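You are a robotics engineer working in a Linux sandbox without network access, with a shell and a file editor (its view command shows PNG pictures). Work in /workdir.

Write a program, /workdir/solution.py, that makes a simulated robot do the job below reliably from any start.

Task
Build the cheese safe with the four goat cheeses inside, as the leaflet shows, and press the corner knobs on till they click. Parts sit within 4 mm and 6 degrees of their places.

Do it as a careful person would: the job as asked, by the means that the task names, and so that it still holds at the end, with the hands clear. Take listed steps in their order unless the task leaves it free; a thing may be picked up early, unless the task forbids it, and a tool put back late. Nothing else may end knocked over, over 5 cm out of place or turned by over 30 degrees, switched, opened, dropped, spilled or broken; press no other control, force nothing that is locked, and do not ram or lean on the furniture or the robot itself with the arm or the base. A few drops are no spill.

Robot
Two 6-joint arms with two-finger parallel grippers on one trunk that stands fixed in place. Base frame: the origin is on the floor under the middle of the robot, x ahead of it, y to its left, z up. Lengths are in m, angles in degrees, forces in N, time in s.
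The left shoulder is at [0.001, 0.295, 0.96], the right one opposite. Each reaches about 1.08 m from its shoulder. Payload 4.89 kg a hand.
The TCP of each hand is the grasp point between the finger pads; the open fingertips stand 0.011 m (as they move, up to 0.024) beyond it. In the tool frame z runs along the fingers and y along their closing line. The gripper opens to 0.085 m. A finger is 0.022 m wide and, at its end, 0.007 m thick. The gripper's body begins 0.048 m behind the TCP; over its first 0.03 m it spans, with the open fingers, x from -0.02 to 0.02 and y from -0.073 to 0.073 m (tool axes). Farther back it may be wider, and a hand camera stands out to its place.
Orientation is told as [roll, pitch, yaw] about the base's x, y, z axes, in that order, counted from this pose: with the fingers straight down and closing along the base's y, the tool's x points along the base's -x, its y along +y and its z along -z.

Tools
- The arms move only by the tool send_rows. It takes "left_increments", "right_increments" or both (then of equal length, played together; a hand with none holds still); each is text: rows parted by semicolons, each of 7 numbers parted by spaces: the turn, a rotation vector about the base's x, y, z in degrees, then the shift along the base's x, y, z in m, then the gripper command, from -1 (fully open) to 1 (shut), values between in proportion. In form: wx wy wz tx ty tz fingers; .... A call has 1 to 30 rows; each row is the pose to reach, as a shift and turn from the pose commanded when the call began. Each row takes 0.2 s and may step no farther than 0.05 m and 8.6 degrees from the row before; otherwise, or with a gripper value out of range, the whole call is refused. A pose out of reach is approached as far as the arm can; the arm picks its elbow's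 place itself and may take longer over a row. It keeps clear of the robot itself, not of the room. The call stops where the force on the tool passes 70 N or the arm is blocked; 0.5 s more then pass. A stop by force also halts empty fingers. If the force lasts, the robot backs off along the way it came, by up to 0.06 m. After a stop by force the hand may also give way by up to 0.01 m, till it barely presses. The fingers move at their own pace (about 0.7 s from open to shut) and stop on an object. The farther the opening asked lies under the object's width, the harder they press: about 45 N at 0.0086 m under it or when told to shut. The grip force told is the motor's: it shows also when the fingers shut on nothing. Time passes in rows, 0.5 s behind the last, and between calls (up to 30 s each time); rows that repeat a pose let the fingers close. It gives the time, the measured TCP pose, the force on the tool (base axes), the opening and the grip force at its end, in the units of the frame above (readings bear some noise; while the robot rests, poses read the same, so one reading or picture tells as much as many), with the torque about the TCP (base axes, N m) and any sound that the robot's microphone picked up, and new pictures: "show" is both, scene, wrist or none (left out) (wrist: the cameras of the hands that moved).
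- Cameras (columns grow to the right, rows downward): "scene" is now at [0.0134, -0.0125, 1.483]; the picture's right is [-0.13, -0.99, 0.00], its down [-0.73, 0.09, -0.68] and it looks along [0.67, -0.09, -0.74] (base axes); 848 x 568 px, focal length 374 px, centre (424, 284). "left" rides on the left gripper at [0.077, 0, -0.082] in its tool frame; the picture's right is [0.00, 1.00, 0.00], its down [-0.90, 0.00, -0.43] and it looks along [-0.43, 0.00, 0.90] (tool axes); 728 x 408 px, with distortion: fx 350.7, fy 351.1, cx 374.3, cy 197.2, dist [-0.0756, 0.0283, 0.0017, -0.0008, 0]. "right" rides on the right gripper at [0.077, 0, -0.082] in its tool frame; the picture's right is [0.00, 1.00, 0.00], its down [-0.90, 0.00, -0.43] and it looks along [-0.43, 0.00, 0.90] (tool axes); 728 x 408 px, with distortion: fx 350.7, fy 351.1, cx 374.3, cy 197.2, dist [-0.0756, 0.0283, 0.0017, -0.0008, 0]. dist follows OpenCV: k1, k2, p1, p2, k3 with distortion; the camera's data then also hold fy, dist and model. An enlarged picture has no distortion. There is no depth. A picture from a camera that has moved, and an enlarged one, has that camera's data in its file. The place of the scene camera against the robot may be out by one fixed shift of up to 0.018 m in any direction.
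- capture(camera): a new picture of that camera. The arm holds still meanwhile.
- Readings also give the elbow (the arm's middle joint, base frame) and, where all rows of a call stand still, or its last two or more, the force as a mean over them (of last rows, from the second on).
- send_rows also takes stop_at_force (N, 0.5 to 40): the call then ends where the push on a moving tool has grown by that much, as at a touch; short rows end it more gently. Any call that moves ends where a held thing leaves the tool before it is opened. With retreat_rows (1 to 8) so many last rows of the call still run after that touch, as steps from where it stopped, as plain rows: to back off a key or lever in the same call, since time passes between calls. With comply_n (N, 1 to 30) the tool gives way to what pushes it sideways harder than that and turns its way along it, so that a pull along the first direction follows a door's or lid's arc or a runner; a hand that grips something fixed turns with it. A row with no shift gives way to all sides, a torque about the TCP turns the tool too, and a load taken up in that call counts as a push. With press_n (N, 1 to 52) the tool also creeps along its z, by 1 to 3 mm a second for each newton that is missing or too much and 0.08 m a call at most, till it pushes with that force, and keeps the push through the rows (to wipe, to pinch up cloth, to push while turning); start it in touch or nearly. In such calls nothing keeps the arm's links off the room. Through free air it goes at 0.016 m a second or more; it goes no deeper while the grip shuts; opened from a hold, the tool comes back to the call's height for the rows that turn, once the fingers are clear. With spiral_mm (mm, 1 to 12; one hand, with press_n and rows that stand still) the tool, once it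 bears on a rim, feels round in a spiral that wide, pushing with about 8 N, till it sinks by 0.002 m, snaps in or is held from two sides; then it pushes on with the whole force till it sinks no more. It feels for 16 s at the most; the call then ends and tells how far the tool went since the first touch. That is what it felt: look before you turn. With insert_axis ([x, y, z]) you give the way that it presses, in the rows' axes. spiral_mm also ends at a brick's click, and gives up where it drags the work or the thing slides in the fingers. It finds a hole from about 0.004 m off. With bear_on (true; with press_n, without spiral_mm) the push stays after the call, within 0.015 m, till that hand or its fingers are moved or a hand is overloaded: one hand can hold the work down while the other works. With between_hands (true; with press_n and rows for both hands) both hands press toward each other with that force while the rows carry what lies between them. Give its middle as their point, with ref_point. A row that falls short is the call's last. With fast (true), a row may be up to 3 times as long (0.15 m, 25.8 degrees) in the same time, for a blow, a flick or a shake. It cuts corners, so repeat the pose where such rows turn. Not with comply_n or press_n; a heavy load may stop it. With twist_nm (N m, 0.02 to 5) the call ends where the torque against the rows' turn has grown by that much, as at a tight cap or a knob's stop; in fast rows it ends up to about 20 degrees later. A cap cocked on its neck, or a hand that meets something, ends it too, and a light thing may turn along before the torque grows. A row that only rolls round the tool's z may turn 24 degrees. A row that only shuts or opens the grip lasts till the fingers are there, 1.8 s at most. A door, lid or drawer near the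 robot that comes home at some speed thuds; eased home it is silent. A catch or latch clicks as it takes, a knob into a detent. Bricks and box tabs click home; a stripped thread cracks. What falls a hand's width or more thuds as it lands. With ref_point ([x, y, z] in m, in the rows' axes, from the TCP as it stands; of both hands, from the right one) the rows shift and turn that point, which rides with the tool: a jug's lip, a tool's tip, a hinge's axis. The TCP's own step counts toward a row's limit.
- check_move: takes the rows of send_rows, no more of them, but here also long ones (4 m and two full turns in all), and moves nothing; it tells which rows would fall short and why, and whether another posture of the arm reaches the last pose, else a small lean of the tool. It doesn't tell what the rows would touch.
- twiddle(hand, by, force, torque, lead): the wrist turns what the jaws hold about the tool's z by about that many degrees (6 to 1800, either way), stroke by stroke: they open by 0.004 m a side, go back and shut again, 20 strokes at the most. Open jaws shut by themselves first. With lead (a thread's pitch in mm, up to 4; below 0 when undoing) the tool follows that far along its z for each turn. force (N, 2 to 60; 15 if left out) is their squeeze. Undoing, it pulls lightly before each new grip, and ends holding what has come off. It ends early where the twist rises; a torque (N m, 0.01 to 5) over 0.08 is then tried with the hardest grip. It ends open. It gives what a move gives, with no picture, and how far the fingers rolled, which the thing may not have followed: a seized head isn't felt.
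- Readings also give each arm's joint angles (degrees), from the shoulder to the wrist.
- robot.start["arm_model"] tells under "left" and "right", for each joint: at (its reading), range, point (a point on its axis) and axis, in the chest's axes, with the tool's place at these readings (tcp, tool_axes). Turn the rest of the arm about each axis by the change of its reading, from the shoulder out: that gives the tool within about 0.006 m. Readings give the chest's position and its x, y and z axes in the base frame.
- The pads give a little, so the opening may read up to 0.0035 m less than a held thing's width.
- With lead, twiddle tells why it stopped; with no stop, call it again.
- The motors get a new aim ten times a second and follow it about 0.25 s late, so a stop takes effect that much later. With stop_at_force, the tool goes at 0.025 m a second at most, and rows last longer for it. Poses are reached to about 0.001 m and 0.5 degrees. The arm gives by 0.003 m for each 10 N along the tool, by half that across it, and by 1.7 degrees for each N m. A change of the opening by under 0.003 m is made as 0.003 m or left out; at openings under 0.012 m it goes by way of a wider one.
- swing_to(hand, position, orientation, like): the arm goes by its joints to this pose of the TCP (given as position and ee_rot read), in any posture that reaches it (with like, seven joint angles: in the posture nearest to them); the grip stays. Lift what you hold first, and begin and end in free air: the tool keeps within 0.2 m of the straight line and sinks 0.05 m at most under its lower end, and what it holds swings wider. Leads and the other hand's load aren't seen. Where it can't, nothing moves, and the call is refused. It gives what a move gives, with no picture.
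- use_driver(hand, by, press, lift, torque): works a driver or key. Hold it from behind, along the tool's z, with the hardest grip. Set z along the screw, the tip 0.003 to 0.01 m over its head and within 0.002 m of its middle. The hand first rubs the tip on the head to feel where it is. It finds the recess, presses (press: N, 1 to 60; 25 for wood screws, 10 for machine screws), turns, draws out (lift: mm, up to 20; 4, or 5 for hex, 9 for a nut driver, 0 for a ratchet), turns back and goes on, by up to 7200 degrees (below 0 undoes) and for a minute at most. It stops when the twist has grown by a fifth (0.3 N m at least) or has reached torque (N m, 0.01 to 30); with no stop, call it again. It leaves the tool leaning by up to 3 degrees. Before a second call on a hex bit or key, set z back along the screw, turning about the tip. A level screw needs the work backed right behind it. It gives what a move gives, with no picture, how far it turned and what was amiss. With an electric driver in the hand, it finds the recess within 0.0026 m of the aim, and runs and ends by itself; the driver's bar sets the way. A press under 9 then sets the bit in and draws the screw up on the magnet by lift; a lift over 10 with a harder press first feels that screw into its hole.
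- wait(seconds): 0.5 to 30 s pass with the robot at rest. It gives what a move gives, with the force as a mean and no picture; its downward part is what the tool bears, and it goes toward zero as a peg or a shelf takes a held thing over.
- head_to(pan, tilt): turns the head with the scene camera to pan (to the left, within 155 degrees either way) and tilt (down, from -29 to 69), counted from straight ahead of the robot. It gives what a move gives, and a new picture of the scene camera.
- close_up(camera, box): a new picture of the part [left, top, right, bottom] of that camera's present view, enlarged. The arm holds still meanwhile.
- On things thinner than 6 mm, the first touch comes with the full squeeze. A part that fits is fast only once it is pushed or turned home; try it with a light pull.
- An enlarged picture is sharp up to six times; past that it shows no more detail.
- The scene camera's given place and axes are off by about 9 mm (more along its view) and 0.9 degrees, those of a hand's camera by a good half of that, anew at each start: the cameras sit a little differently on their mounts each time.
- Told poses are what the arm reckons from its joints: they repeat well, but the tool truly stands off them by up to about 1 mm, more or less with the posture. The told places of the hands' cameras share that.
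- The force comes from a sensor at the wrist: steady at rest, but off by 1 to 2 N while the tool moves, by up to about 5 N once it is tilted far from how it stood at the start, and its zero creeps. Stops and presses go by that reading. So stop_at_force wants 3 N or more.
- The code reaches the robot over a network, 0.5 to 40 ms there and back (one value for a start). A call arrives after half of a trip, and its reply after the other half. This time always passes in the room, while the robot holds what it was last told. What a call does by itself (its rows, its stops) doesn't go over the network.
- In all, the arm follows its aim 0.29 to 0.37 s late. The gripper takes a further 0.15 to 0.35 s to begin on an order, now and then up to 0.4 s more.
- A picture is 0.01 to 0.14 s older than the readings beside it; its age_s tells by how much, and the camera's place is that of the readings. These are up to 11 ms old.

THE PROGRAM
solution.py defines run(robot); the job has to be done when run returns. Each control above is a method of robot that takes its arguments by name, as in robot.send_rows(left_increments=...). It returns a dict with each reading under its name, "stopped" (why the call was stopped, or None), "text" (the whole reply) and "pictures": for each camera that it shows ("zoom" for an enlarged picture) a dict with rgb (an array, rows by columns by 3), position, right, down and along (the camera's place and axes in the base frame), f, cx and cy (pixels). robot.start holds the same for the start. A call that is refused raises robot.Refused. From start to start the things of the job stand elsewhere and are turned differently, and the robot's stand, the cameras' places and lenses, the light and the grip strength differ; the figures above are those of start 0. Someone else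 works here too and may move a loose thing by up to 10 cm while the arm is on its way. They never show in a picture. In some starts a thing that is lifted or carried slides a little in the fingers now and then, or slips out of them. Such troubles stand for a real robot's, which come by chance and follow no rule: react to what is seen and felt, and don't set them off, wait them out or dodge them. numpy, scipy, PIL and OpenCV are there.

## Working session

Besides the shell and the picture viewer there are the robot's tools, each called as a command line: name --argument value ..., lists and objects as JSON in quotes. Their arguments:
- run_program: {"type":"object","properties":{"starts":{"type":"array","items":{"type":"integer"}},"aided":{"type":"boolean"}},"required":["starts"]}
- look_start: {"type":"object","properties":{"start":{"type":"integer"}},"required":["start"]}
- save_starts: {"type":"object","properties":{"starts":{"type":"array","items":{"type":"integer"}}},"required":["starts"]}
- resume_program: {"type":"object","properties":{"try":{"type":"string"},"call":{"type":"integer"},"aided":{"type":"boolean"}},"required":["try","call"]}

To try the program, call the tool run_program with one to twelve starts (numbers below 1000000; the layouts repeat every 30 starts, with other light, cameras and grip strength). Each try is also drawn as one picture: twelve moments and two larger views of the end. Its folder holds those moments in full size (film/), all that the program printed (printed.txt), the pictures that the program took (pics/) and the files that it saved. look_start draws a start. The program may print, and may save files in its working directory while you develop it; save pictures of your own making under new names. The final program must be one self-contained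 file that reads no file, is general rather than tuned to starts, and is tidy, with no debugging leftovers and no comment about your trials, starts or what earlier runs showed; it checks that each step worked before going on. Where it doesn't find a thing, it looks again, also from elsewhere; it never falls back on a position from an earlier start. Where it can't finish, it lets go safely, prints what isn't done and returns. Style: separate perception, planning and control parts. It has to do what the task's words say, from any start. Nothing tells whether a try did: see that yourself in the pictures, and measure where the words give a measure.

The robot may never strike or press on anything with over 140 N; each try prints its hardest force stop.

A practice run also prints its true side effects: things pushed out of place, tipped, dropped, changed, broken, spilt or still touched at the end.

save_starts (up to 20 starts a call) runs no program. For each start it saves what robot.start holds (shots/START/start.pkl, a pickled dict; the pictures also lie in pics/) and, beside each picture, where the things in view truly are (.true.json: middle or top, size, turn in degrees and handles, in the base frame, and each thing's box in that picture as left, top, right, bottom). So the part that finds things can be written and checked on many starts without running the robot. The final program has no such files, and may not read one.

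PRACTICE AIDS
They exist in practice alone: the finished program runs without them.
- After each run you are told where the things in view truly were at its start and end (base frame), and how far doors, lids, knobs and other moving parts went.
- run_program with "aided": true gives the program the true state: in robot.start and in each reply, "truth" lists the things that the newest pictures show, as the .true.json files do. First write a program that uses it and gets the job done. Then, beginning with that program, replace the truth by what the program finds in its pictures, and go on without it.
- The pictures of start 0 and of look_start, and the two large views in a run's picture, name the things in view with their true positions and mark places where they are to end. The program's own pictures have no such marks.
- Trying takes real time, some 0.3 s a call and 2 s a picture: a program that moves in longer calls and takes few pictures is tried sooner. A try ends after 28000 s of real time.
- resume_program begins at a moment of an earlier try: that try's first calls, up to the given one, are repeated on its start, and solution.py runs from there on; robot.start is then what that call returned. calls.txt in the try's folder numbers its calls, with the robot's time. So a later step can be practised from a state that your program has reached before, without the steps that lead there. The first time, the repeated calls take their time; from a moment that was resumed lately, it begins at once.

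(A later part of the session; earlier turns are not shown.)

```bash
cd /workdir; cat src/40_plan.py; cat dev/replay.py
```

```text
# ======================================================================================
# Planning
# ======================================================================================

ROW_SHIFT, ROW_TURN = 0.045, 8.2
HOVER = 0.012


def backed_off(tool, length):
    return tool @ shift(-length * Z)


def stand_off(kind):
    """How far behind its grasp the hand stops to look at a part."""
    return kind.height - kind.hold.height + kind.hold.depth + 0.035


def approach(kind, grip, slant):
    """The tool's poses on its way to a grip: where it looks at the part, comes round it, and closes on it."""
    entry = backed_off(grip, 0.016) @ slant
    return backed_off(entry, stand_off(kind) - 0.016), entry, grip @ slant


def lean_of(tool):
    return tilt_of(tool @ DOWN)


def entry_height(kind):
    """How far above its place a part is brought through the open air."""
    return HOVER + (PIN_TOP - FLOOR_TOP if kind in (PANEL, FRONT) else kind.travel)


def leaning(spin, lean):
    """The tool turned about the upright, with its fingers leaning away from the camera's side."""
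    return turn(spin * Z) @ turn(-lean * Y) @ DOWN


@functools.lru_cache(maxsize=None)
def grips(kind):
    """The tool's poses in the part's frame, by spin and lean, and the leans."""
    hold = kind.hold
    leans = np.arange(hold.leans[0], hold.leans[1] + 1, 5)
    drops = hold.depth * np.cos(np.radians(leans)) + FINGER_HALF_WIDTH * np.abs(np.sin(np.radians(leans)))
    heights = np.maximum(hold.height, hold.lowest + drops)
    return np.array([[backed_off(raised(leaning(spin, lean), height), fingertip(hold.width) - hold.depth)
                      for lean, height in zip(leans, heights)]
                     for spin in np.arange(0, 360, hold.step)]), leans


def blind_grips(kind):
    """For each grip, whether the part hides the safe: the roof does, unless the hand leans far or faces a corner."""
    spins = np.arange(0, 360, kind.hold.step)
    return np.outer(np.abs(spins % 90 - 45) > 15, grips(kind)[1] > -45) & (kind is ROOF)


@functools.lru_cache(maxsize=None)
def ball(radius):
    return Shape([turned_solid((0.45 * radius, -radius), (1.08 * radius, -0.4 * radius),
                               (1.08 * radius, 0.4 * radius), (0.45 * radius, radius), sides=8)])


class Kinematics:
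    """The arm's joints for poses of the tool, in the posture that it starts in."""

    # The links from the hand to the shoulder: by how many balls each is taken, and their radius.
    LINKS = ((3, 0.05), (3, 0.05), (3, 0.05), (6, 0.055), (3, 0.08), (5, 0.1))
    RADII = np.repeat([radius for _, radius in LINKS], [count for count, _ in LINKS])

    def __init__(self, start, side):
        model = start["arm_model"][side]
        points = np.array(model["point"]) + start["chest position"]
        sideways = np.array(model["axis"][1])
        tcp = np.array(model["tcp"]) + start["chest position"]
        forward = np.array(model["tool_axes"][2])
        self.shoulder = np.array([*points[0, :2], points[1, 2]])
        self.upper_offset, self.offset = (points[[1, 5]] - self.shoulder) @ sideways
        self.upper, self.lower = np.linalg.norm(np.cross(points[[3, 4]] - points[[1, 3]], sideways), axis=1)
        self.tool = (tcp - points[5]) @ forward
        self.wrist = np.linalg.norm(tcp - self.tool * forward - points[5])
        self.pitch_range = np.array(model["range"][4]) + (5, -5)
        self.roll_limit = model["range"][6][1] - 5

    def solve(self, tools):
        """For each pose: the reach to spare, the tool's spin with its turns counted, and points in the arm."""
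        axes = tools[..., :3, :3]
        centre = tools[..., :3, 3] - self.tool * axes[..., 2]
        x, y, _ = np.moveaxis(centre - self.shoulder, -1, 0)
        heading = np.arctan2(y, x) - np.arcsin(np.clip(self.offset / np.hypot(x, y), -1, 1))
        sideways = np.stack([-np.sin(heading), np.cos(heading), 0 * heading], axis=-1)
        ahead = unit(np.cross(axes[..., 2], sideways))
        bend = centre - self.wrist * ahead
        wrist = bend - self.offset * sideways
        reach, outward = np.linalg.norm(wrist - self.shoulder, axis=-1), unit(wrist - self.shoulder)
        along = np.minimum((self.upper ** 2 - self.lower ** 2 + reach ** 2) / (2 * reach), self.upper)[..., None]
        elbow = self.shoulder + along * outward + np.sqrt(self.upper ** 2 - along ** 2) * np.cross(outward, sideways)
        forearm = wrist - elbow
        pitch = 90 + np.degrees(np.arctan2(dot(ahead, np.cross(forearm, sideways)), dot(ahead, forearm)))
        roll = np.degrees(np.arctan2(dot(axes[..., 1], ahead), -dot(axes[..., 0], ahead)))
        inward = np.sign(self.offset) * dot(axes[..., 2], sideways)
        free = ((self.pitch_range[0] < pitch) & (pitch < self.pitch_range[1]) & (np.abs(roll) < self.roll_limit)
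                & (-0.78 < inward) & (inward < 0.92))
        from_trunk = np.min([reach - 0.25, np.hypot(x, y) - 0.22, np.hypot(bend[..., 0], bend[..., 1]) - 0.18], axis=0)
        spare = np.minimum(self.upper + self.lower - reach, from_trunk)
        joints = [centre + 0.07 * axes[..., 2], centre, bend, wrist, elbow,
                  *(point + self.upper_offset * sideways for point in (elbow, self.shoulder))]
        links = [a + (b - a) * step / count
                 for a, b, (count, _) in zip(joints, joints[1:], self.LINKS) for step in range(count)]
        return np.where(free, spare, -1), np.degrees(heading) - roll, np.stack(links, axis=-2)

    def bodies(self, tool, opening):
        """The hand and the arm, for the other arm to keep clear of."""
        links = zip(self.solve(tool)[2][1:], self.RADII[1:])
        return [(hand(opening), tool), *((ball(radius), shift(link)) for link, radius in links)]

    def coordinates(self, tool):
        """Position, lean (a level rotation vector) and spin; straight lines in these suit the wrist."""
        upward = -tool[:3, 2]
        lean = unit(np.cross(Z, upward)) * angle_between(Z, upward)
        spin = yaw_of(turn(-lean) @ tool @ DOWN)
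        spin += 360 * np.round((self.solve(tool)[1] - spin) / 360)
        return np.array([*tool[:3, 3], *lean[:2], spin])

    @staticmethod
    def poses(coordinates):
        poses = np.tile(np.eye(4), (len(coordinates), 1, 1))
        poses[:, :3, :3] = (Rotation.from_rotvec(coordinates[:, 3:] * (1, 1, 0), degrees=True)
                            * Rotation.from_rotvec(coordinates[:, 3:] * Z, degrees=True)).as_matrix()
        poses[:, :3, 3] = coordinates[:, :3]
        return poses @ DOWN


class Obstacles:
    """Bodies to keep clear of, with their faces in the base frame."""

    def __init__(self, bodies):
        self.solids = []
        for shape, pose in bodies:
            for solid in shape.solids:
                normals = solid.planes[:, :3] @ pose[:3, :3].T
                corners = apply(pose, solid.corners)
                self.solids.append((normals, solid.planes[:, 3] - normals @ pose[:3, 3],
                                    corners.min(axis=0), corners.max(axis=0)))

    def gaps(self, points, far):
        """How far each point is from the nearest body, up to far."""
        flat = points.reshape(-1, 3)
        gaps = np.full(len(flat), far)
        columns = flat.T.copy()
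        for normals, offsets, low, high in self.solids:
            near = np.flatnonzero(columns[2] < high[2] + far)
            for axis in (0, 1):
                values = columns[axis, near]
                near = near[(values > low[axis] - far) & (values < high[axis] + far)]
            gaps[near] = np.minimum(gaps[near], (flat[near] @ normals.T + offsets).max(axis=1))
        return gaps.reshape(points.shape[:-1])


@dataclass
class Job:
    """One part to be put into one slot or, where it has none, to be set upright."""

    part: Part
    grip: np.ndarray  # the tool in the part's frame
    slot: int = None
    seat: np.ndarray = field(default_factory=lambda: np.eye(4))  # how the part is to end, in the floor's frame
    slant: np.ndarray = field(default_factory=lambda: np.eye(4))  # how the tool is off the grip until it closes
    shown: list = field(default_factory=list)  # the poses in which the other hand has held the part out

    @property
    def kind(self):
        return self.part.kind

    @property
    def opening(self):
        return self.kind.catch.opening if self.slot is None else self.kind.hold.opening

    def approach(self):
        return approach(self.kind, self.part.pose @ self.grip, self.slant)

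    def skin(self):
        """Points on the shut hand and the part in it, in the tool's frame."""
        return np.vstack([hand(self.kind.hold.width).skin, apply(inverse(self.grip), self.kind.body.skin)])

    def hover(self, floor):
        """The tool's pose from which the camera sees both the part and its place."""
        above = raised(floor @ self.seat @ self.grip, entry_height(self.kind))
        return shift(-self.kind.aside * unit(above[:3, 0] * (X + Y))) @ above


@dataclass
class Route:
    line: np.ndarray  # its corners, in the coordinates of Kinematics
    rows: list        # the tool's poses
    cost: float


class Planner:
    """Chooses grasps, viewpoints and routes that the arm reaches without touching anything."""

    SPARE_REACH = 0.006
    IMPOSSIBLE = 1e4

    def __init__(self, kinematics, world):
        self.kinematics = kinematics
        self.world = world
        self.misses = []  # the tool's poses in which the fingers failed to take a part

    def obstacles(self, held=None, extra=()):
        """What stands in the way of the empty hand, or of the hand with that part."""
        world = self.world
        others = [(stand.kind.stand, stand.pose) for stand in world.stands] if held else world.helper
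        return Obstacles([world.ground, world.leaflet, *world.bodies(held), *others, *extra])

    def lift(self, part, pose):
        """How far the part has to be raised from a pose to get clear of all around it."""
        rises = np.arange(0, 0.2, 0.002)
        points = apply(pose, part.kind.body.skin) + (rises[:, None, None] - 0.004) * Z
        return rises[np.argmax(self.obstacles(part).gaps(points, 0.01).min(axis=1) > 0.0075)]

    def lowest(self, job, tool):
        """The pose straight below this one down to which the arm stays clear, whatever the fingers may meet."""
        tools = np.array([raised(tool, -drop) for drop in np.arange(0, 0.5, 0.005)])
        return tools[np.argmin(self.clearance(tools, -0.1 * Z[None], self.obstacles(job.part)) > 0.01)]

    def clearance(self, tools, skin, obstacles, far=0.025, least_spare=SPARE_REACH):
        """The least gap of the skin (points in the tool's frame) and the arm; -1 where out of reach."""
        spare, _, links = self.kinematics.solve(tools)
        reached = spare > least_spare
        radii = self.kinematics.RADII
        gaps = np.full(spare.shape, -1.0)
        gaps[reached] = np.minimum(obstacles.gaps(apply_each(tools[reached], skin), far).min(axis=-1),
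                                   (obstacles.gaps(links[reached], far + radii.max()) - radii).min(axis=-1))
        return gaps

    def strain(self, stages, most_lean=65):
        """How bad it is for the arm to reach each tool's pose, in all of its stages."""
        spare = np.min([self.kinematics.solve(stage)[0] for stage in stages], axis=0)
        possible = (spare > self.SPARE_REACH) & (lean_of(stages[0]) < most_lean)
        return np.where(possible, 1500 * np.maximum(0.03 - spare, 0), self.IMPOSSIBLE)

    def distrust(self, tools):
        """How much each pose is like one in which a grasp has failed."""
        return sum(150 * (np.abs((tools - miss)[..., :3, :] * (1, 1, 1, 30)).max(axis=(-2, -1)) < 0.3)
                   for miss in self.misses)

    def add_crowding(self, costs, tools, skin, obstacles, wanted, least=0.002):
        """Raises the costs of those poses that leave less room than is wanted."""
        possible = costs < self.IMPOSSIBLE
        gaps = self.clearance(tools[possible], skin, obstacles, wanted)
        costs[possible] += np.where(gaps >= least, 2000 * (wanted - gaps), self.IMPOSSIBLE)

    def grip_costs(self, kind, pose, rise, obstacles):
        """How bad each grip is for a part that stands at the pose and is lifted or lowered by rise."""
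        tools = pose @ grips(kind)[0]
        stages = [tools, *(backed_off(tools, length) for length in (0.008, 0.025, stand_off(kind))),
                  raised(tools, rise)]
        costs = self.strain(stages) + self.distrust(tools) + 60 * blind_grips(kind)
        for stage, wanted in zip(stages, (0.002, 0.008, 0.008, 0.016)):
            self.add_crowding(costs, stage, hand(kind.hold.opening).skin, obstacles, wanted)
        return costs, self.kinematics.solve(tools)[1]

    def jobs(self, parts, here):
        """Ways to put one of these parts, all of one kind, into a free slot, the best first.

        Parts are shared out so that the last slot can still be filled when the others are.
        """
        world, kind = self.world, parts[0].kind
        (tools, leans), slots = grips(kind), world.free_slots(kind)
        picks = [self.grip_costs(kind, part.pose, self.lift(part, part.pose), self.obstacles()) for part in parts]
        filled = self.obstacles(parts[0], [(kind.body, world.floor @ kind.slots[slot]) for slot in slots])
        places = [self.grip_costs(kind, world.floor @ kind.slots[slot], entry_height(kind), filled) for slot in slots]
        turns = np.arange(0, 360, kind.symmetry or kind.hold.step)
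        spin_now = self.kinematics.solve(here)[1]
        totals = np.empty((len(parts), len(slots), len(turns), *tools.shape[:2]))
        for i, j, k in np.ndindex(totals.shape[:3]):
            pick_cost, pick_spin = picks[i]
            place_cost, place_spin = (np.roll(values, -round(turns[k] / kind.hold.step), axis=0)
                                      for values in places[j])
            totals[i, j, k] = (pick_cost + place_cost + np.abs(leans) + 0.3 * np.abs(place_spin - pick_spin)
                               + 0.05 * np.abs(pick_spin - spin_now))
        shared = np.full(totals.shape[:2], 500.0)
        shared[linear_sum_assignment(np.minimum(totals.min(axis=(2, 3, 4)), self.IMPOSSIBLE))] = 0
        shared += 600 * np.array([[distance(part.pose, world.floor)] for part in parts])
        totals += shared[:, :, None, None, None]
        offered = set()
        for flat in np.argsort(totals, axis=None)[:np.sum(totals < self.IMPOSSIBLE)]:
            i, j, k, spin, lean = np.unravel_index(flat, totals.shape)
            manner = i, spin * kind.hold.step // 60
            if manner not in offered:
                offered.add(manner)
                note("job", kind.name, slots[j], turns[k], spin * kind.hold.step, leans[lean], totals.flat[flat])
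                yield totals.flat[flat], Job(parts[i], tools[spin, lean], slots[j],
                                             kind.slots[slots[j]] @ turn(turns[k] * Z))

    def choose(self, parts, here):
        """The best job for one of these parts, counting the way to its slot, or None."""
        options = []
        for count, (cost, job) in enumerate(self.jobs(parts, here) if parts else ()):
            if count >= 20 or len(options) >= 3 or any(total < cost + 60 for total, _ in options):
                break
            lifted = raised(job.part.pose @ job.grip, self.lift(job.part, job.part.pose))
            route = self.carry_route(job, lifted, job.hover(self.world.floor))
            if route:
                options.append((cost + 2 * route.cost, job))
                note("option", route.cost, len(route.rows))
        return min(options, key=lambda option: option[0])[1] if options else None

    def carry_route(self, job, start, goal, extra=()):
        return self.route(start, goal, job.skin(), self.obstacles(job.part, extra), job)

    def knob_press(self, slot):
        """The pose in which the shut fingers stand on the knob in this slot, or None."""
        seat = self.world.floor @ KNOB.slots[slot]
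        tools = seat @ grips(KNOB)[0]
        tools[..., :3, 3] = apply(seat, KNOB.height * Z) - fingertip(0.0) * tools[..., :3, 2]
        costs = self.strain([tools, raised(tools, 2 * HOVER)]) + lean_of(tools)
        return tools[np.unravel_index(costs.argmin(), costs.shape)] if costs.min() < self.IMPOSSIBLE else None

    def viewpoint(self, target, heading, lean, obstacles, height):
        """A pose over the target with the camera on it, at about that heading, lean and height; or None."""
        swings, tilts, heights = np.array(list(itertools.product(
            np.arange(-180, 180, 15), np.arange(-20, 41, 10), height - np.array((0, 0.03, 0.06))))).T
        tools = np.array([leaning(heading + swing, tilt) for swing, tilt in zip(swings, tilts)])
        cameras, sights = tools[:, :3, :3] @ CAMERA_PLACE, tools[:, :3, :3] @ turn(-17 * Y)[:3, 2]
        tools[:, :3, 3] = target - cameras + sights * ((heights + cameras[:, 2]) / sights[:, 2])[:, None]
        gaps = self.clearance(tools, hand(FULL_OPENING).skin, obstacles)
        usable = (gaps > 0.02) & (self.kinematics.solve(tools)[0] > 0.015)
        costs = 0.3 * np.abs(swings) + np.abs(tilts - lean) - 300 * heights + self.IMPOSSIBLE * ~usable
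        return tools[np.argmin(costs)] if usable.any() else None

    @staticmethod
    def detours(start, goal, count):
        """Lines of six corners from start to goal: straight, over the top, and round about."""
        upward, way = np.eye(6)[2], goal - start
        lines = [[start] * 3 + [goal] * 3]
        for top in max(start[2], goal[2]) + np.arange(0, 0.25, 0.02):
            above = start + (top - start[2]) * upward, goal + (top - goal[2]) * upward
            for share in (0, 0.2, 0.4, 0.6):
                climb = above[0] + share * (above[1] - above[0])
                lines.append([start, climb + (start[2] - top) * upward, climb, above[1], goal, goal])
        generator = np.random.default_rng(0)
        rises = generator.uniform(0, 0.16, (count, 2, 1)) * generator.integers(0, 2, (count, 2, 1))
        vias = start + np.sort(generator.uniform(-0.3, 1.3, (count, 2))).clip(0, 1)[..., None] * way
        vias[..., :2] += generator.normal(0, 0.05, (count, 1, 2)) + generator.normal(0, 0.025, (count, 2, 2))
        vias[..., 2] += 0.18 * generator.uniform(0, 1, (count, 1)) ** 2
        vias[::2, 0, 2] = start[2] + rises[::2, 0, 0]
        ends = np.array([start, goal]) + rises * upward
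        return np.array(lines + [[start, first, *via, last, goal] for (first, last), via in zip(ends, vias)])

    def efforts(self, lines, job):
        """The rows that each line takes. They count more where a job's part is high up, or near the table's edge."""
        legs = np.diff(lines, axis=1)
        rows = np.ceil(np.maximum(np.linalg.norm(legs[..., :3], axis=2) / ROW_SHIFT,
                                  np.linalg.norm(legs[..., 3:], axis=2) / ROW_TURN) - 0.01)
        rows += 0.7 * (rows > 0)
        if job:
            board, poses = self.world.board, self.kinematics.poses(lines.reshape(-1, 6)) @ inverse(job.grip)
            _, across, height = apply(inverse(board.pose), poses[:, :3, 3]).reshape(len(lines), -1, 3).T
            nearness = 1 - (across - board.ys[0]) / (0.1 + 0.4 * job.kind.height)
            risks = (15 * height + (5 + 100 * job.kind.height) * nearness.clip(0)).T
            rows *= 1 + (risks[:, 1:] + risks[:, :-1]) / 2
        return rows.sum(axis=1)

    def route(self, start, goal, skin, obstacles, job=None):
        """A quick way from start to goal with room to spare, or None."""
        kinematics = self.kinematics
        ends = kinematics.coordinates(start), kinematics.coordinates(goal)
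        least_spare = min(self.SPARE_REACH, *(kinematics.solve(tool)[0] - 0.001 for tool in (start, goal)))
        end_gaps = self.clearance(np.array([start, goal]), skin, obstacles, least_spare=least_spare)

        def room(samples):
            gaps = self.clearance(kinematics.poses(samples), skin, obstacles, least_spare=least_spare)
            unavoidable = np.minimum(*(gap + 0.25 * np.linalg.norm(samples[:, :3] - end[:3], axis=1)
                                       for gap, end in zip(end_gaps, ends)))
            return np.min(gaps[gaps < unavoidable - 0.001], initial=0.025)

        def improved(best, lines):
            for effort, line in sorted(zip(self.efforts(lines, job), lines), key=lambda pair: pair[0]):
                if best and effort > best.cost:
                    break
                rows = to_rows(line)
                steps = np.arange(0.25, len(rows) - 0.99, 0.25)
                samples = np.column_stack([np.interp(steps, np.arange(len(rows)), column) for column in rows.T])
                for stride in (7, 1):
                    least = room(samples[stride // 2::stride])
                    cost = effort + 1000 * (0.025 - least) + 8000 * max(0.015 - least, 0)
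                    if least < 0.005 or best and cost > best.cost:
                        break
                else:
                    best = Route(line, list(kinematics.poses(rows[1:])), cost)
            return best

        best = improved(None, self.detours(*ends, 200)) or improved(None, self.detours(*ends, 1000))
        generator = np.random.default_rng(0)
        for _ in range(6 if best and job else 0):
            best = improved(best, variations(best.line, generator))
        return best


def variations(line, generator, count=40):
    """Lines like this one, with some of the inner corners moved a little or toward a neighbour."""
    lines = np.tile(line, (count, 1, 1))
    lines[:, 1:-1, :3] += generator.normal(0, 0.015, (count, 4, 3)) * generator.integers(0, 2, (count, 4, 1))
    for other in lines:
        corner = generator.integers(1, 5)
        other[corner] += min(generator.uniform(0, 2), 1) * (other[corner + generator.choice((-1, 1))] - other[corner])
    return lines


def to_rows(line):
    """Cuts a line of corners into rows; the arm waits a row at each sharp corner so as not to cut it."""
    rows, previous = [line[0]], np.zeros(3)
    for start, end in zip(line, line[1:]):
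        step = end - start
        size = max(np.linalg.norm(step[:3]) / ROW_SHIFT, np.linalg.norm(step[3:]) / ROW_TURN)
        if size < 0.01:
            continue
        if previous.any() and angle_between(previous, step[:3]) > 35:
            rows.append(start)
        rows += list(np.linspace(start, end, int(np.ceil(size)) + 1)[1:])
        previous = step[:3]
    return np.array(rows + [line[-1]] * (len(rows) == 1))


exec(open('/workdir/dev/data.py').read())
_h=open('/workdir/dev/harness.py').read(); exec(_h[:_h.index('class _Recorder')]); _S.verbose=True
class _B: pass
def restore(run,call):
    R,c=records(run); b=_B(); b.arm=_B(); _restore(b,{**c[call],'palette':c[-1]})
    def views(*ns):
        vs=[recview(R,n,b.arm.mount) for n in ns]; _S.truth=sum([v.truth or [] for v in vs],[]); return vs
    return b,views,R
```

```bash
cd /workdir; cat src/36_stray.py src/38_world.py
```

```text
class Palette:
    """The tones in which each sort of thing shows, learnt from views of known scenery.

    Scenery is a list of (sort, shape, pose); what lies outside it is of the sort None.
    """

    LOW, PITCH, BINS = (2.4, -0.7, -1.3), (0.1, 0.04, 0.04), (34, 55, 50)

    def __init__(self, views, scenery):
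        counts = collections.defaultdict(lambda: np.zeros(self.BINS, np.float32))
        for view in views:
            cells = self.cells(view)
            for sort, mask in self.masks(view, scenery)[0].items():
                inside = cv2.erode(mask, np.ones((3, 3))) * view.uncovered > 0
                np.add.at(counts[sort].reshape(-1), cells[inside], 1)
        self.chances = {sort: ndimage.gaussian_filter(count, (2, 1, 1)).ravel() / max(count.sum(), 1)
                        for sort, count in counts.items()}

    def cells(self, view):
        indices = np.moveaxis((view.tones - self.LOW) / self.PITCH, -1, 0).astype(int)
        return np.ravel_multi_index(indices, self.BINS, mode="clip")

    @staticmethod
    def masks(view, scenery):
        """Where the view shows each sort of thing, and how far ahead."""
        things, depths = view.render([body for _, *body in scenery])
        sorts = [sort for sort, *_ in scenery] + [None]
        return {sort: np.array([other == sort for other in sorts], np.uint8)[things] for sort in set(sorts)}, depths

    def evidence(self, kind, view, scenery):
        """For each pixel, from -1 to 1, how much better a part of this kind explains it than the scenery does."""
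        cells, (masks, depths) = self.cells(view), self.masks(view, scenery)
        expected = np.max([self.chances[sort][cells] * cv2.dilate(mask, np.ones((5, 5)))
                           for sort, mask in masks.items() if sort in self.chances], axis=0)
        odds = (self.chances[kind][cells] + 1e-5) / (expected + 1e-5)
        return np.tanh(np.log(odds) / 2) * view.uncovered, depths * view.uncovered.clip(1e-6)


class Volume:
    """For each cell of the room over an area, how much the views speak for a stray part of a kind there."""

    def __init__(self, kind, views, scenery, palette, area, heights):
        self.kind, self.pitch = kind, area.pitch
        self.origin = area.pose @ shift((area.xs[0], area.ys[0], heights[0]))
        layers = np.arange(*heights, area.pitch)
        total = np.zeros((len(layers), *area.grid().shape[:2]), np.float32)
        count = np.ones_like(total)
        for view in views:
            maps = np.float32(np.dstack(palette.evidence(kind, view, scenery)).clip(max=9))
            for index, height in enumerate(layers):
                grid = area.grid(height)
                evidence, depth = np.moveaxis(view.sample(maps, grid), -1, 0)
                shown = (grid - view.pose[:3, 3]) @ view.pose[:3, 2] < depth * (depth > 0.01)
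                total[index] += shown * np.where(evidence < 0, 1.5 * evidence, evidence)
                count[index] += shown
        self.cells = (total / count).T

    def scores(self, cells, rotations, middles):
        """The mean of the cells that the part fills in each pose, given in the volume's own frame."""
        points = rotations.as_matrix() @ (self.kind.shape.core - self.kind.shape.centre).T + middles[..., None]
        indices = np.moveaxis(points / self.pitch + 0.5, 1, 0).astype(int)
        inside = ((indices >= 0) & (indices < np.reshape(cells.shape, (3, 1, 1)))).all(axis=0)
        return np.where(inside, cells.ravel()[np.ravel_multi_index(indices, cells.shape, mode="clip")], -1).mean(axis=1)

    def guesses(self, count):
        """Up to count rough poses in which the part fills the best cells, each at another place, the best first."""
        shape, generator = self.kind.shape, np.random.default_rng(0)
        sharp = ndimage.gaussian_filter(self.cells, 0.6)
        blurred = ndimage.gaussian_filter(ndimage.maximum_filter(sharp, 3), 1)
        seeds = np.argwhere(sharp > max(0.12, 0.4 * sharp.max())) * self.pitch
        if not len(seeds):
            return []
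        rotations = Rotation.random(60000, generator)
        middles = (generator.choice(seeds, len(rotations))
                   - rotations.apply(generator.choice(shape.core, len(rotations)) - shape.centre))
        best = np.argsort(-self.scores(blurred, rotations, middles))[:400]
        rotations, middles = rotations[best], middles[best]
        for cells, stride in ((blurred, 0.008), (blurred, 0.004), (sharp, 0.003), (sharp, 0.0015)):
            scores = self.scores(cells, rotations, middles)
            for _ in range(50):
                nudges = generator.normal(0, stride, (2, *middles.shape))
                nudges *= generator.random(nudges.shape) < 0.5
                turned, moved = rotations * Rotation.from_rotvec(nudges[0] / shape.radius), middles + nudges[1]
                new = self.scores(cells, turned, moved)
                better = new > scores
                rotations[better], middles[better], scores[better] = turned[better], moved[better], new[better]
        chosen = []
        for index in np.argsort(-scores):
            if scores[index] > 0.08 and all(np.linalg.norm(middles[index] - middles[other]) > 0.02 for other in chosen):
                chosen.append(index)
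        note("guesses", self.kind.name, scores[chosen[:count]])
        return [self.origin @ frame(rotations[index].as_matrix(), middles[index]) @ shift(-shape.centre)
                for index in chosen[:count]]


def settled(kind, pose, earlier):
    """Of the poses in which a part lies alike, that nearest to an earlier one.

    A round part gets its y level, and is quite upright if it is nearly so. A cheese may lie on either face.
    """
    if kind.symmetry:
        alike = [pose @ turn(angle * Z) for angle in range(0, 360, kind.symmetry)]
        return min(alike, key=lambda option: turn_between(option, earlier))
    if kind is CHEESE and tilt_of(pose) > 90:
        pose = pose @ about(kind.shape.centre, 180 * X)
    tilt = tilt_of(pose) * (tilt_of(pose) * kind.shape.radius > 0.17)
    heading = np.degrees(np.arctan2(pose[1, 2], pose[0, 2])) * (tilt > 0)
    return shift(kind.shape.middle(pose)) @ turn(heading * Z) @ turn(tilt * Y) @ shift(-kind.shape.centre)


def measure_freely(kind, guess, views, others, doubt):
    """The fit of a part that may lie any way up, about that far from the guess."""
    swing = np.degrees(doubt / kind.shape.radius)
    reaches = [reach for reach in (0.008, 0.005, 0.003, 0.0015, 0.001) if reach <= 2 * doubt]
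    return fit_shape(kind.shape, guess, views, (doubt, doubt, doubt, swing, swing, swing if kind.symmetry else 0),
                     others, axes=guess @ shift(kind.shape.centre), reaches=reaches)


def landed(kind, pose, supports):
    """The pose raised or lowered a little, so that the part rests on one of the bodies."""
    poses = [raised(pose, height) for height in np.arange(-0.024, 0.04, 0.002)]
    return next((pose for pose in poses if not overlaps(kind, pose, supports, 0.001)), pose)


def measure_stray(kind, guess, views, others, ground, origin):
    """Fits a fallen part in each way that it may be turned.

    Of equal fits, that wins which is more upright, or has its foot nearer the origin that it fell from.
    The way that a post's grooves face is told by how much of its outline shows as edges.
    """

    def merit(fit):
        habit = -0.2 * distance(fit.pose, origin) if kind.stand else 0.03 * fit.pose[2, 2]
        sunk = overlaps(kind, fit.pose, [ground, *others], 0.004)
        return fit.quality + habit - 0.2 * sunk + 0.1 * (kind is FRONT and label_evidence(fit.pose, views, others))

    upright = shift(kind.shape.middle(guess)) @ turn(yaw_of(guess) * Z) @ shift(-kind.shape.centre)
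    starts = [guess, landed(kind, upright, [ground, *others])]
    best = max((measure_freely(kind, start, views, others, 0.004) for start in starts), key=merit)
    for _ in range(3):
        starts = [*(about(kind.shape.centre, flip) for flip in kind.flips), *map(shift, kind.echoes)]
        rival = max((measure_freely(kind, best.pose @ start, views, others, 0.003) for start in starts),
                    key=merit, default=best)
        if merit(rival) <= merit(best):
            break
        best = rival
    if kind is not POST:
        return best
    facings = [measure_freely(kind, best.pose @ turn(angle * Z), views, others, 0.001) for angle in (0, 90, 180, 270)]
    note("post facings", [round(fit.evidence) for fit in facings], [round(turn_between(fit.pose, guess)) for fit in facings])
    return max(facings, key=lambda fit: fit.evidence + 20 * (turn_between(fit.pose, guess) < 45))
@dataclass(eq=False)
class Part:
    kind: Kind
    pose: np.ndarray
    views: tuple = ()  # once it has fallen: the views that show how it lies

    @property
    def middle(self):
        return self.kind.shape.middle(self.pose)


@functools.lru_cache(maxsize=None)
def skeleton(posts, roofed):
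    """The floor with the posts in the given slots, and perhaps the roof: what the safe is measured by."""
    pieces = [POST.shape.moved(POST.slots[slot]) for slot in posts]
    return sum(pieces + [ROOF.shape.moved(ROOF.slots[0])] * roofed, FLOOR.shape)


class World:
    """What is known of the table: the board, the safe so far, and the parts that are still loose."""

    BOARD_THICKNESS = 0.012
    STRAY = 0.12  # how far around its last place a thing is looked for
    BACKDROP = Shape([Solid([(x, y, z) for x in (-0.6, 0.6)
                             for y, z in ((0, 0), (0.05, 0.28), (0.3, 0.28), (0.3, 0))])])

    def __init__(self, board):
        self.set_board(board)
        self.built = []     # (kind, slot) of each part in the safe
        self.proud = set()  # the slots whose knobs may not be pressed home
        self.loose = []
        self.stands = []    # a Part for each stand, of the kind that it is for
        self.helper = []    # the bodies of the other arm while it holds a part
        self.palette = None
        self.last_seen = board.pose  # the pose of the part that was lost last

    def set_board(self, board):
        """Takes the table as endless."""
        table, slab = block(1.5, 1.5, -0.1, -self.BOARD_THICKNESS), box(board.xs, board.ys, (-0.1, 0))
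        self.board, self.floor, self.ground = board, board.pose.copy(), (Shape([table, slab]), board.pose)

    @property
    def leaflet(self):
        """The body that the leaflet stands in: all behind the board, or behind a part that has fallen there."""
        backs = [apply(inverse(self.board.pose) @ part.pose, part.kind.body.corners)[:, 1].max() + 0.01
                 for part in self.loose if part.views]
        return self.BACKDROP, self.board.pose @ shift(max([self.board.ys[1], *backs]) * Y)

    def free_slots(self, kind):
        return [slot for slot in range(len(kind.slots)) if (kind, slot) not in self.built]

    def loose_parts(self, kind):
        return [part for part in self.loose if part.kind is kind]

    def missing(self, kind):
        return len(self.free_slots(kind)) - len(self.loose_parts(kind))

    def lose(self, part, under=None):
        """Counts a part as missing, since it was at its place or fell from under a pose."""
        self.loose = [other for other in self.loose if other is not part]
        self.last_seen = part.pose if under is None else at_height(under, self.board.pose)

    def unknown(self):
        """The room over the board in which a missing part may stand, as a list of bodies."""
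        heights = [kind.height for kind in LEAFLET_STEPS if self.missing(kind)]
        room = self.board.widened(0.1, 0)
        return [(Shape([box(room.xs, room.ys, (0, max(heights)))]), room.pose)] if heights else []

    def skeleton(self):
        return skeleton(tuple(sorted(slot for kind, slot in self.built if kind is POST)), (ROOF, 0) in self.built)

    def contents(self):
        """The bodies in the safe that don't belong to its skeleton."""
        return [(kind.body, self.floor @ kind.slots[slot]) for kind, slot in self.built
                if kind not in (POST, ROOF)]

    def around(self, without=None):
        """The bodies around the safe, save for one part and the stand that it is in."""
        stands = [stand for stand in self.stands if without is None or not self.stands_in(without, stand)]
        return ([(part.kind.body, part.pose) for part in self.loose if part is not without]
                + [(stand.kind.stand, stand.pose) for stand in stands])

    @staticmethod
    def stands_in(part, stand):
        return part.kind is stand.kind and distance(part.pose, stand.pose) < 0.02 and tilt_of(part.pose) < 10

    def bodies(self, without=None):
        """All bodies on the board, save for a loose part or a (kind, slot) in the safe."""
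        built = [(kind.body, self.floor @ kind.slots[slot]) for kind, slot in self.built if (kind, slot) != without]
        return [(FLOOR.body, self.floor), *built, *self.around(without if isinstance(without, Part) else None)]

    def scenery(self):
        """All that the cameras are known to show, as (sort, shape, pose)."""
        board, table = self.board, self.board.widened(0.13, 0.012)
        parts = [Part(FLOOR, self.floor), *self.loose,
                 *(Part(kind, self.floor @ kind.slots[slot]) for kind, slot in self.built)]
        return [("board", Shape([box(board.xs, board.ys, (-self.BOARD_THICKNESS, 0))]), board.pose),
                ("table", Shape([box(table.xs, table.ys, (-0.03, -self.BOARD_THICKNESS))]), board.pose),
                *(("stand", stand.kind.stand, stand.pose) for stand in self.stands),
                *(("gauze", part.kind.gauze, part.pose) for part in parts if part.kind.gauze),
                *((part.kind, part.kind.shape, part.pose) for part in parts)]

    def align(self, views, *how):
        sights = [(self.skeleton(), self.floor, [*self.contents(), *self.around()]),
                  *((part.kind.shape, part.pose, self.bodies(part)) for part in self.loose)]
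        for view in views:
            align(view, sights, *how)

    def find(self, kind, count, views, area, witnesses, without=None):
        others = [(shape, pose) for shape, pose in self.bodies(without) if shape is not kind.stand]
        return find(kind, count, views, area, others, witnesses)

    def search(self, kind, views):
        """Adds the parts of a kind that are still missing and stand on the board."""
        for fit in self.find(kind, self.missing(kind), views, self.board.widened(0.1, 0.05), 2):
            self.loose.append(Part(kind, fit.pose))
            if kind.stand:
                self.stands.append(Part(kind, fit.pose))

    def suspects(self, kind, views):
        """Where a missing part may lie by these views, the likeliest first."""
        area = self.board.widened(0.16, 0.07, pitch=0.004)
        if kind not in self.palette.chances:
            return [Part(kind, fit.pose) for fit in self.find(kind, 1, views, area, 1)]
        volume = Volume(kind, views, self.scenery(), self.palette, area, (-0.014, 0.22))
        fits = [measure_stray(kind, guess, views[-6:], self.bodies(), self.ground, self.last_seen)
                for guess in volume.guesses(3)]
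        note("suspects", fits, kind, self)
        fits.sort(key=lambda fit: -fit.quality)
        return [Part(kind, fit.pose) for fit in fits if fit.quality > 0.45 and self.has_room(kind, fit.pose)]

    def has_room(self, kind, pose, without=None):
        """Whether a part at this pose is neither sunk in something nor the double of a known one."""
        bodies = self.bodies(without)
        doubles = (shape is kind.body and np.linalg.norm(shape.middle(other) - shape.middle(pose)) < 0.01
                   for shape, other in bodies)
        return not any(doubles) and not overlaps(kind, pose, [self.ground, *bodies], 0.006)

    def notice_knocks(self, kind, views):
        """Follows the parts that a falling one has pushed askew in their stands; of its kind, they may be gone."""
        for part in [part for part in self.loose if part.kind.stand and not part.views]:
            others = self.bodies(part)
            fit = measure_freely(part.kind, part.pose, views, others, 0.003)
            if fit.quality < 0.7:
                askew = (part.pose @ turn(4 * axis) for axis in circle(1, 0, sides=8))
                fit = max([fit, *(measure_freely(part.kind, pose, views, others, 0.003) for pose in askew)],
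                          key=lambda fit: fit.quality)
            note("knock", part.kind.name, fit.quality, fit.length, tilt_of(fit.pose))
            if fit.witnesses(150) >= 2 and fit.quality > 0.75 and 2 < tilt_of(fit.pose) < 10:
                part.pose = fit.pose
            elif part.kind is kind and fit.length > 1000 and fit.quality < 0.45:
                self.loose.remove(part)

    def measure_fallen(self, part, views, origin):
        """Fits a fallen part in these views and its earlier ones; returns how many of these bear it out."""
        kind, others = part.kind, [*self.bodies(part), *self.helper]
        part.views = (*(view for view in part.views if view not in views), *views)[-4:]
        rough = measure_stray(kind, part.pose, part.views, others, self.ground, origin)
        fit = measure_freely(kind, rough.pose, views, others, 0.001)
        note("fallen", part, rough, fit, self)
        part.pose = settled(kind, fit.pose, part.pose)
        return fit.witnesses(40) if fit.convincing and self.has_room(kind, part.pose, part) else 0

    def find_near(self, part, views):
        area = Area(part.pose, (-self.STRAY, self.STRAY), (-self.STRAY, self.STRAY))
        return self.find(part.kind, 1, views, area, 1, part)

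    def measure_loose(self, part, view):
        """Fits a loose part anew and tells whether it is there. If it isn't, it counts as missing."""
        found = self.measure_fallen(part, [view], part.pose) if part.views else self.measure_standing(part, view)
        if not found:
            self.lose(part)
        return found

    def measure_standing(self, part, view):
        """Fits a part that stands, also round about in case it was moved, and tells whether it is there.

        One view doesn't tell which way a post faces, so a post is taken only as it was known to stand.
        """
        if part.kind is POST:
            fit = measure(POST, part.pose, [view], self.bodies(part), 0.002)
        else:
            fit = measure_surely(part.kind, part.pose, [view], self.bodies(part))
            if fit.quality < max(0.8, part.kind.clear):
                fit = max([fit, *self.find_near(part, [view])], key=lambda fit: fit.quality)
        note("loose", part.kind.name, fit, part.pose)
        turned_round = part.kind is FRONT and turn_between(part.pose, fit.pose) > 60
        if not fit.convincing or fit.quality < part.kind.clear or turned_round:
            return False
        part.pose = fit.pose
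        return True

    def notice_moves(self, views, without):
        """Follows those other loose parts that the views show elsewhere now; tells whether there were any."""
        moved = False
        for part in self.loose:
            if part is without or part.kind.stand or part.views:
                continue
            fit = measure(part.kind, part.pose, views, self.bodies(part), 0.002)
            if fit.length > 4000 * part.kind.shape.radius and fit.quality < 0.45:
                found = self.find_near(part, views)
                note("gone", part.kind.name, fit.quality, fit.length, [fit.quality for fit in found])
                if found and found[0].quality > 0.75:
                    part.pose, moved = found[0].pose, True
        return moved

    def read_label(self, views):
        """Turns the loose front panel the way that its label shows; tells whether the views show that."""
        for part in self.loose_parts(FRONT):
            poses = part.pose, part.pose @ turn(180 * Z)
            evidence = [label_evidence(pose, views, self.bodies(part)) for pose in poses]
            note("label", evidence)
            part.pose = poses[np.argmax(evidence)]
            return max(evidence) > 0.05
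        return False

    def take_stock(self, kind, floor, views):
        """Checks the slots of a kind against the views. A part that is off its place counts as loose."""
        spread = (0.003, 0.003, 0.0015, 0.5, 0.5, 2 * bool(kind.symmetry))
        for slot, seat in enumerate(kind.slots):
            filled = (kind, slot) in self.built
            if not filled and not self.missing(kind):
                continue
            fit = fit_shape(kind.shape, floor @ seat, views, spread, self.bodies((kind, slot)),
                            reaches=(0.006, 0.003, 0.0015, 0.001))
            note("placed", kind.name, fit, floor @ seat, slot)
            if fit.length < 3000 * kind.shape.radius or 0.4 < fit.quality < 0.7:
                continue
            rotation, vector = difference(floor @ seat, fit.pose)
            if kind is KNOB and (vector[2] > 0.002 or not filled) and fit.convincing:
                self.proud.add(slot)
                vector[2] = 0
            self.built = [entry for entry in self.built if entry != (kind, slot)]
            if fit.convincing and np.linalg.norm(vector) < 0.003 and np.linalg.norm(rotation) < 4:
                self.built.append((kind, slot))
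            elif fit.convincing:
                self.loose.append(Part(kind, levelled(fit.pose)))
            elif filled:
                self.last_seen = floor @ seat

    def measure_safe(self, views, taken_up=None, held=()):
        """Fits the safe, also round about in case it was moved.

        The pose's slight tilt is the wrist's, and holds for these views alone.
        """

        def fitted(guess, doubt, reaches):
            moved = guess @ inverse(self.floor)
            others = [*((shape, moved @ pose) for shape, pose in self.contents()),
                      *self.around(taken_up), *held]
            return fit_shape(self.skeleton(), guess, views, (doubt, doubt, 0.0007, 0.25, 0.25, 250 * doubt), others,
                             reaches=reaches)

        fit = fitted(self.floor, 0.002, (0.004, 0.002, 0.001))
        if fit.quality < 0.7:
            kind, level = (FLOOR, 0) if self.free_slots(ROOF) else (ROOF, WALL_TOP)
            area = Area(self.floor @ shift(level * Z), (-self.STRAY, self.STRAY), (-self.STRAY, self.STRAY))
            for _, pose in spot(kind, views, area, 5):
                quarter = 90 * (yaw_of(inverse(self.floor) @ pose) > 45)
                found = fitted(pose @ shift(-level * Z) @ turn(-quarter * Z), 0.006, (0.012, 0.006, 0.003, 0.001))
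                if found.length > 300 and found.quality > max(fit.quality + 0.1, 0.7):
                    fit = found
        if fit.convincing:
            self.floor = levelled(fit.pose)
            self.floor[2, 3] = self.board.pose[2, 3]
        return fit


def measure_held(kind, grip, tool, views, others):
    """Fits the part in the hand, which may have slid along the pads or turned between them.

    The first view is the hand's own; one from the side tells more of how the part has slid.
    """
    guess, from_side = tool @ inverse(grip), views[1:]
    upward = guess[:3, 2]
    closing = unit(np.cross(upward, np.cross(tool[:3, 1], upward)))
    pads = frame(np.column_stack([np.cross(closing, upward), closing, upward]),
                 apply(tool, (fingertip(kind.hold.width) - kind.hold.depth) * Z))
    twist = 0.5 if kind.symmetry else 0
    spread = (0.0012, 0.0005, 0.003, 0.25, 2, twist) if from_side else (0.0008, 0.0005, 0.0008, 0.25, 0.6, twist)

    def slid(along, down, swing):
        return pads @ shift((along, 0, -down)) @ turn(swing * Y) @ inverse(pads) @ guess

    def fitted(pose):
        return fit_shape(kind.shape, pose, views, spread, others, axes=pose @ inverse(guess) @ pads,
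                         reaches=(0.003, 0.0015, 0.001, 0.0006), slack=0.6 * len(from_side))

    def merit(fit):
        """A part slides down or swings more readily than it slides sideways."""
        sideways = apply(inverse(pads) @ fit.pose @ inverse(guess), pads[:3, 3])[0]
        return fit.quality - min(40 * abs(sideways), 0.12)

    firm = fitted(guess)
    if firm.quality > (0.93 if kind.gauze else 0.87):
        return firm
    slides = [*itertools.product((0,), (0, 0.004, 0.008, 0.012), (-6, -3, 0, 3, 6)),
              *itertools.product((-0.013, -0.008, -0.004, 0.004, 0.008, 0.013), (0, 0.005), (0,))]
    poses = list(itertools.starmap(slid, slides))
    if from_side:
        swung = [slid(0, 0.008, swing) for swing in np.arange(-60, 61, 1.5)]
        poses.append(snap(kind.shape, swung, from_side, others, (inverse(guess) @ pads)[:3, (0, 2)].T))
    slipped = max(map(fitted, poses), key=merit)
    return slipped if merit(slipped) > merit(firm) + 0.06 else firm
```

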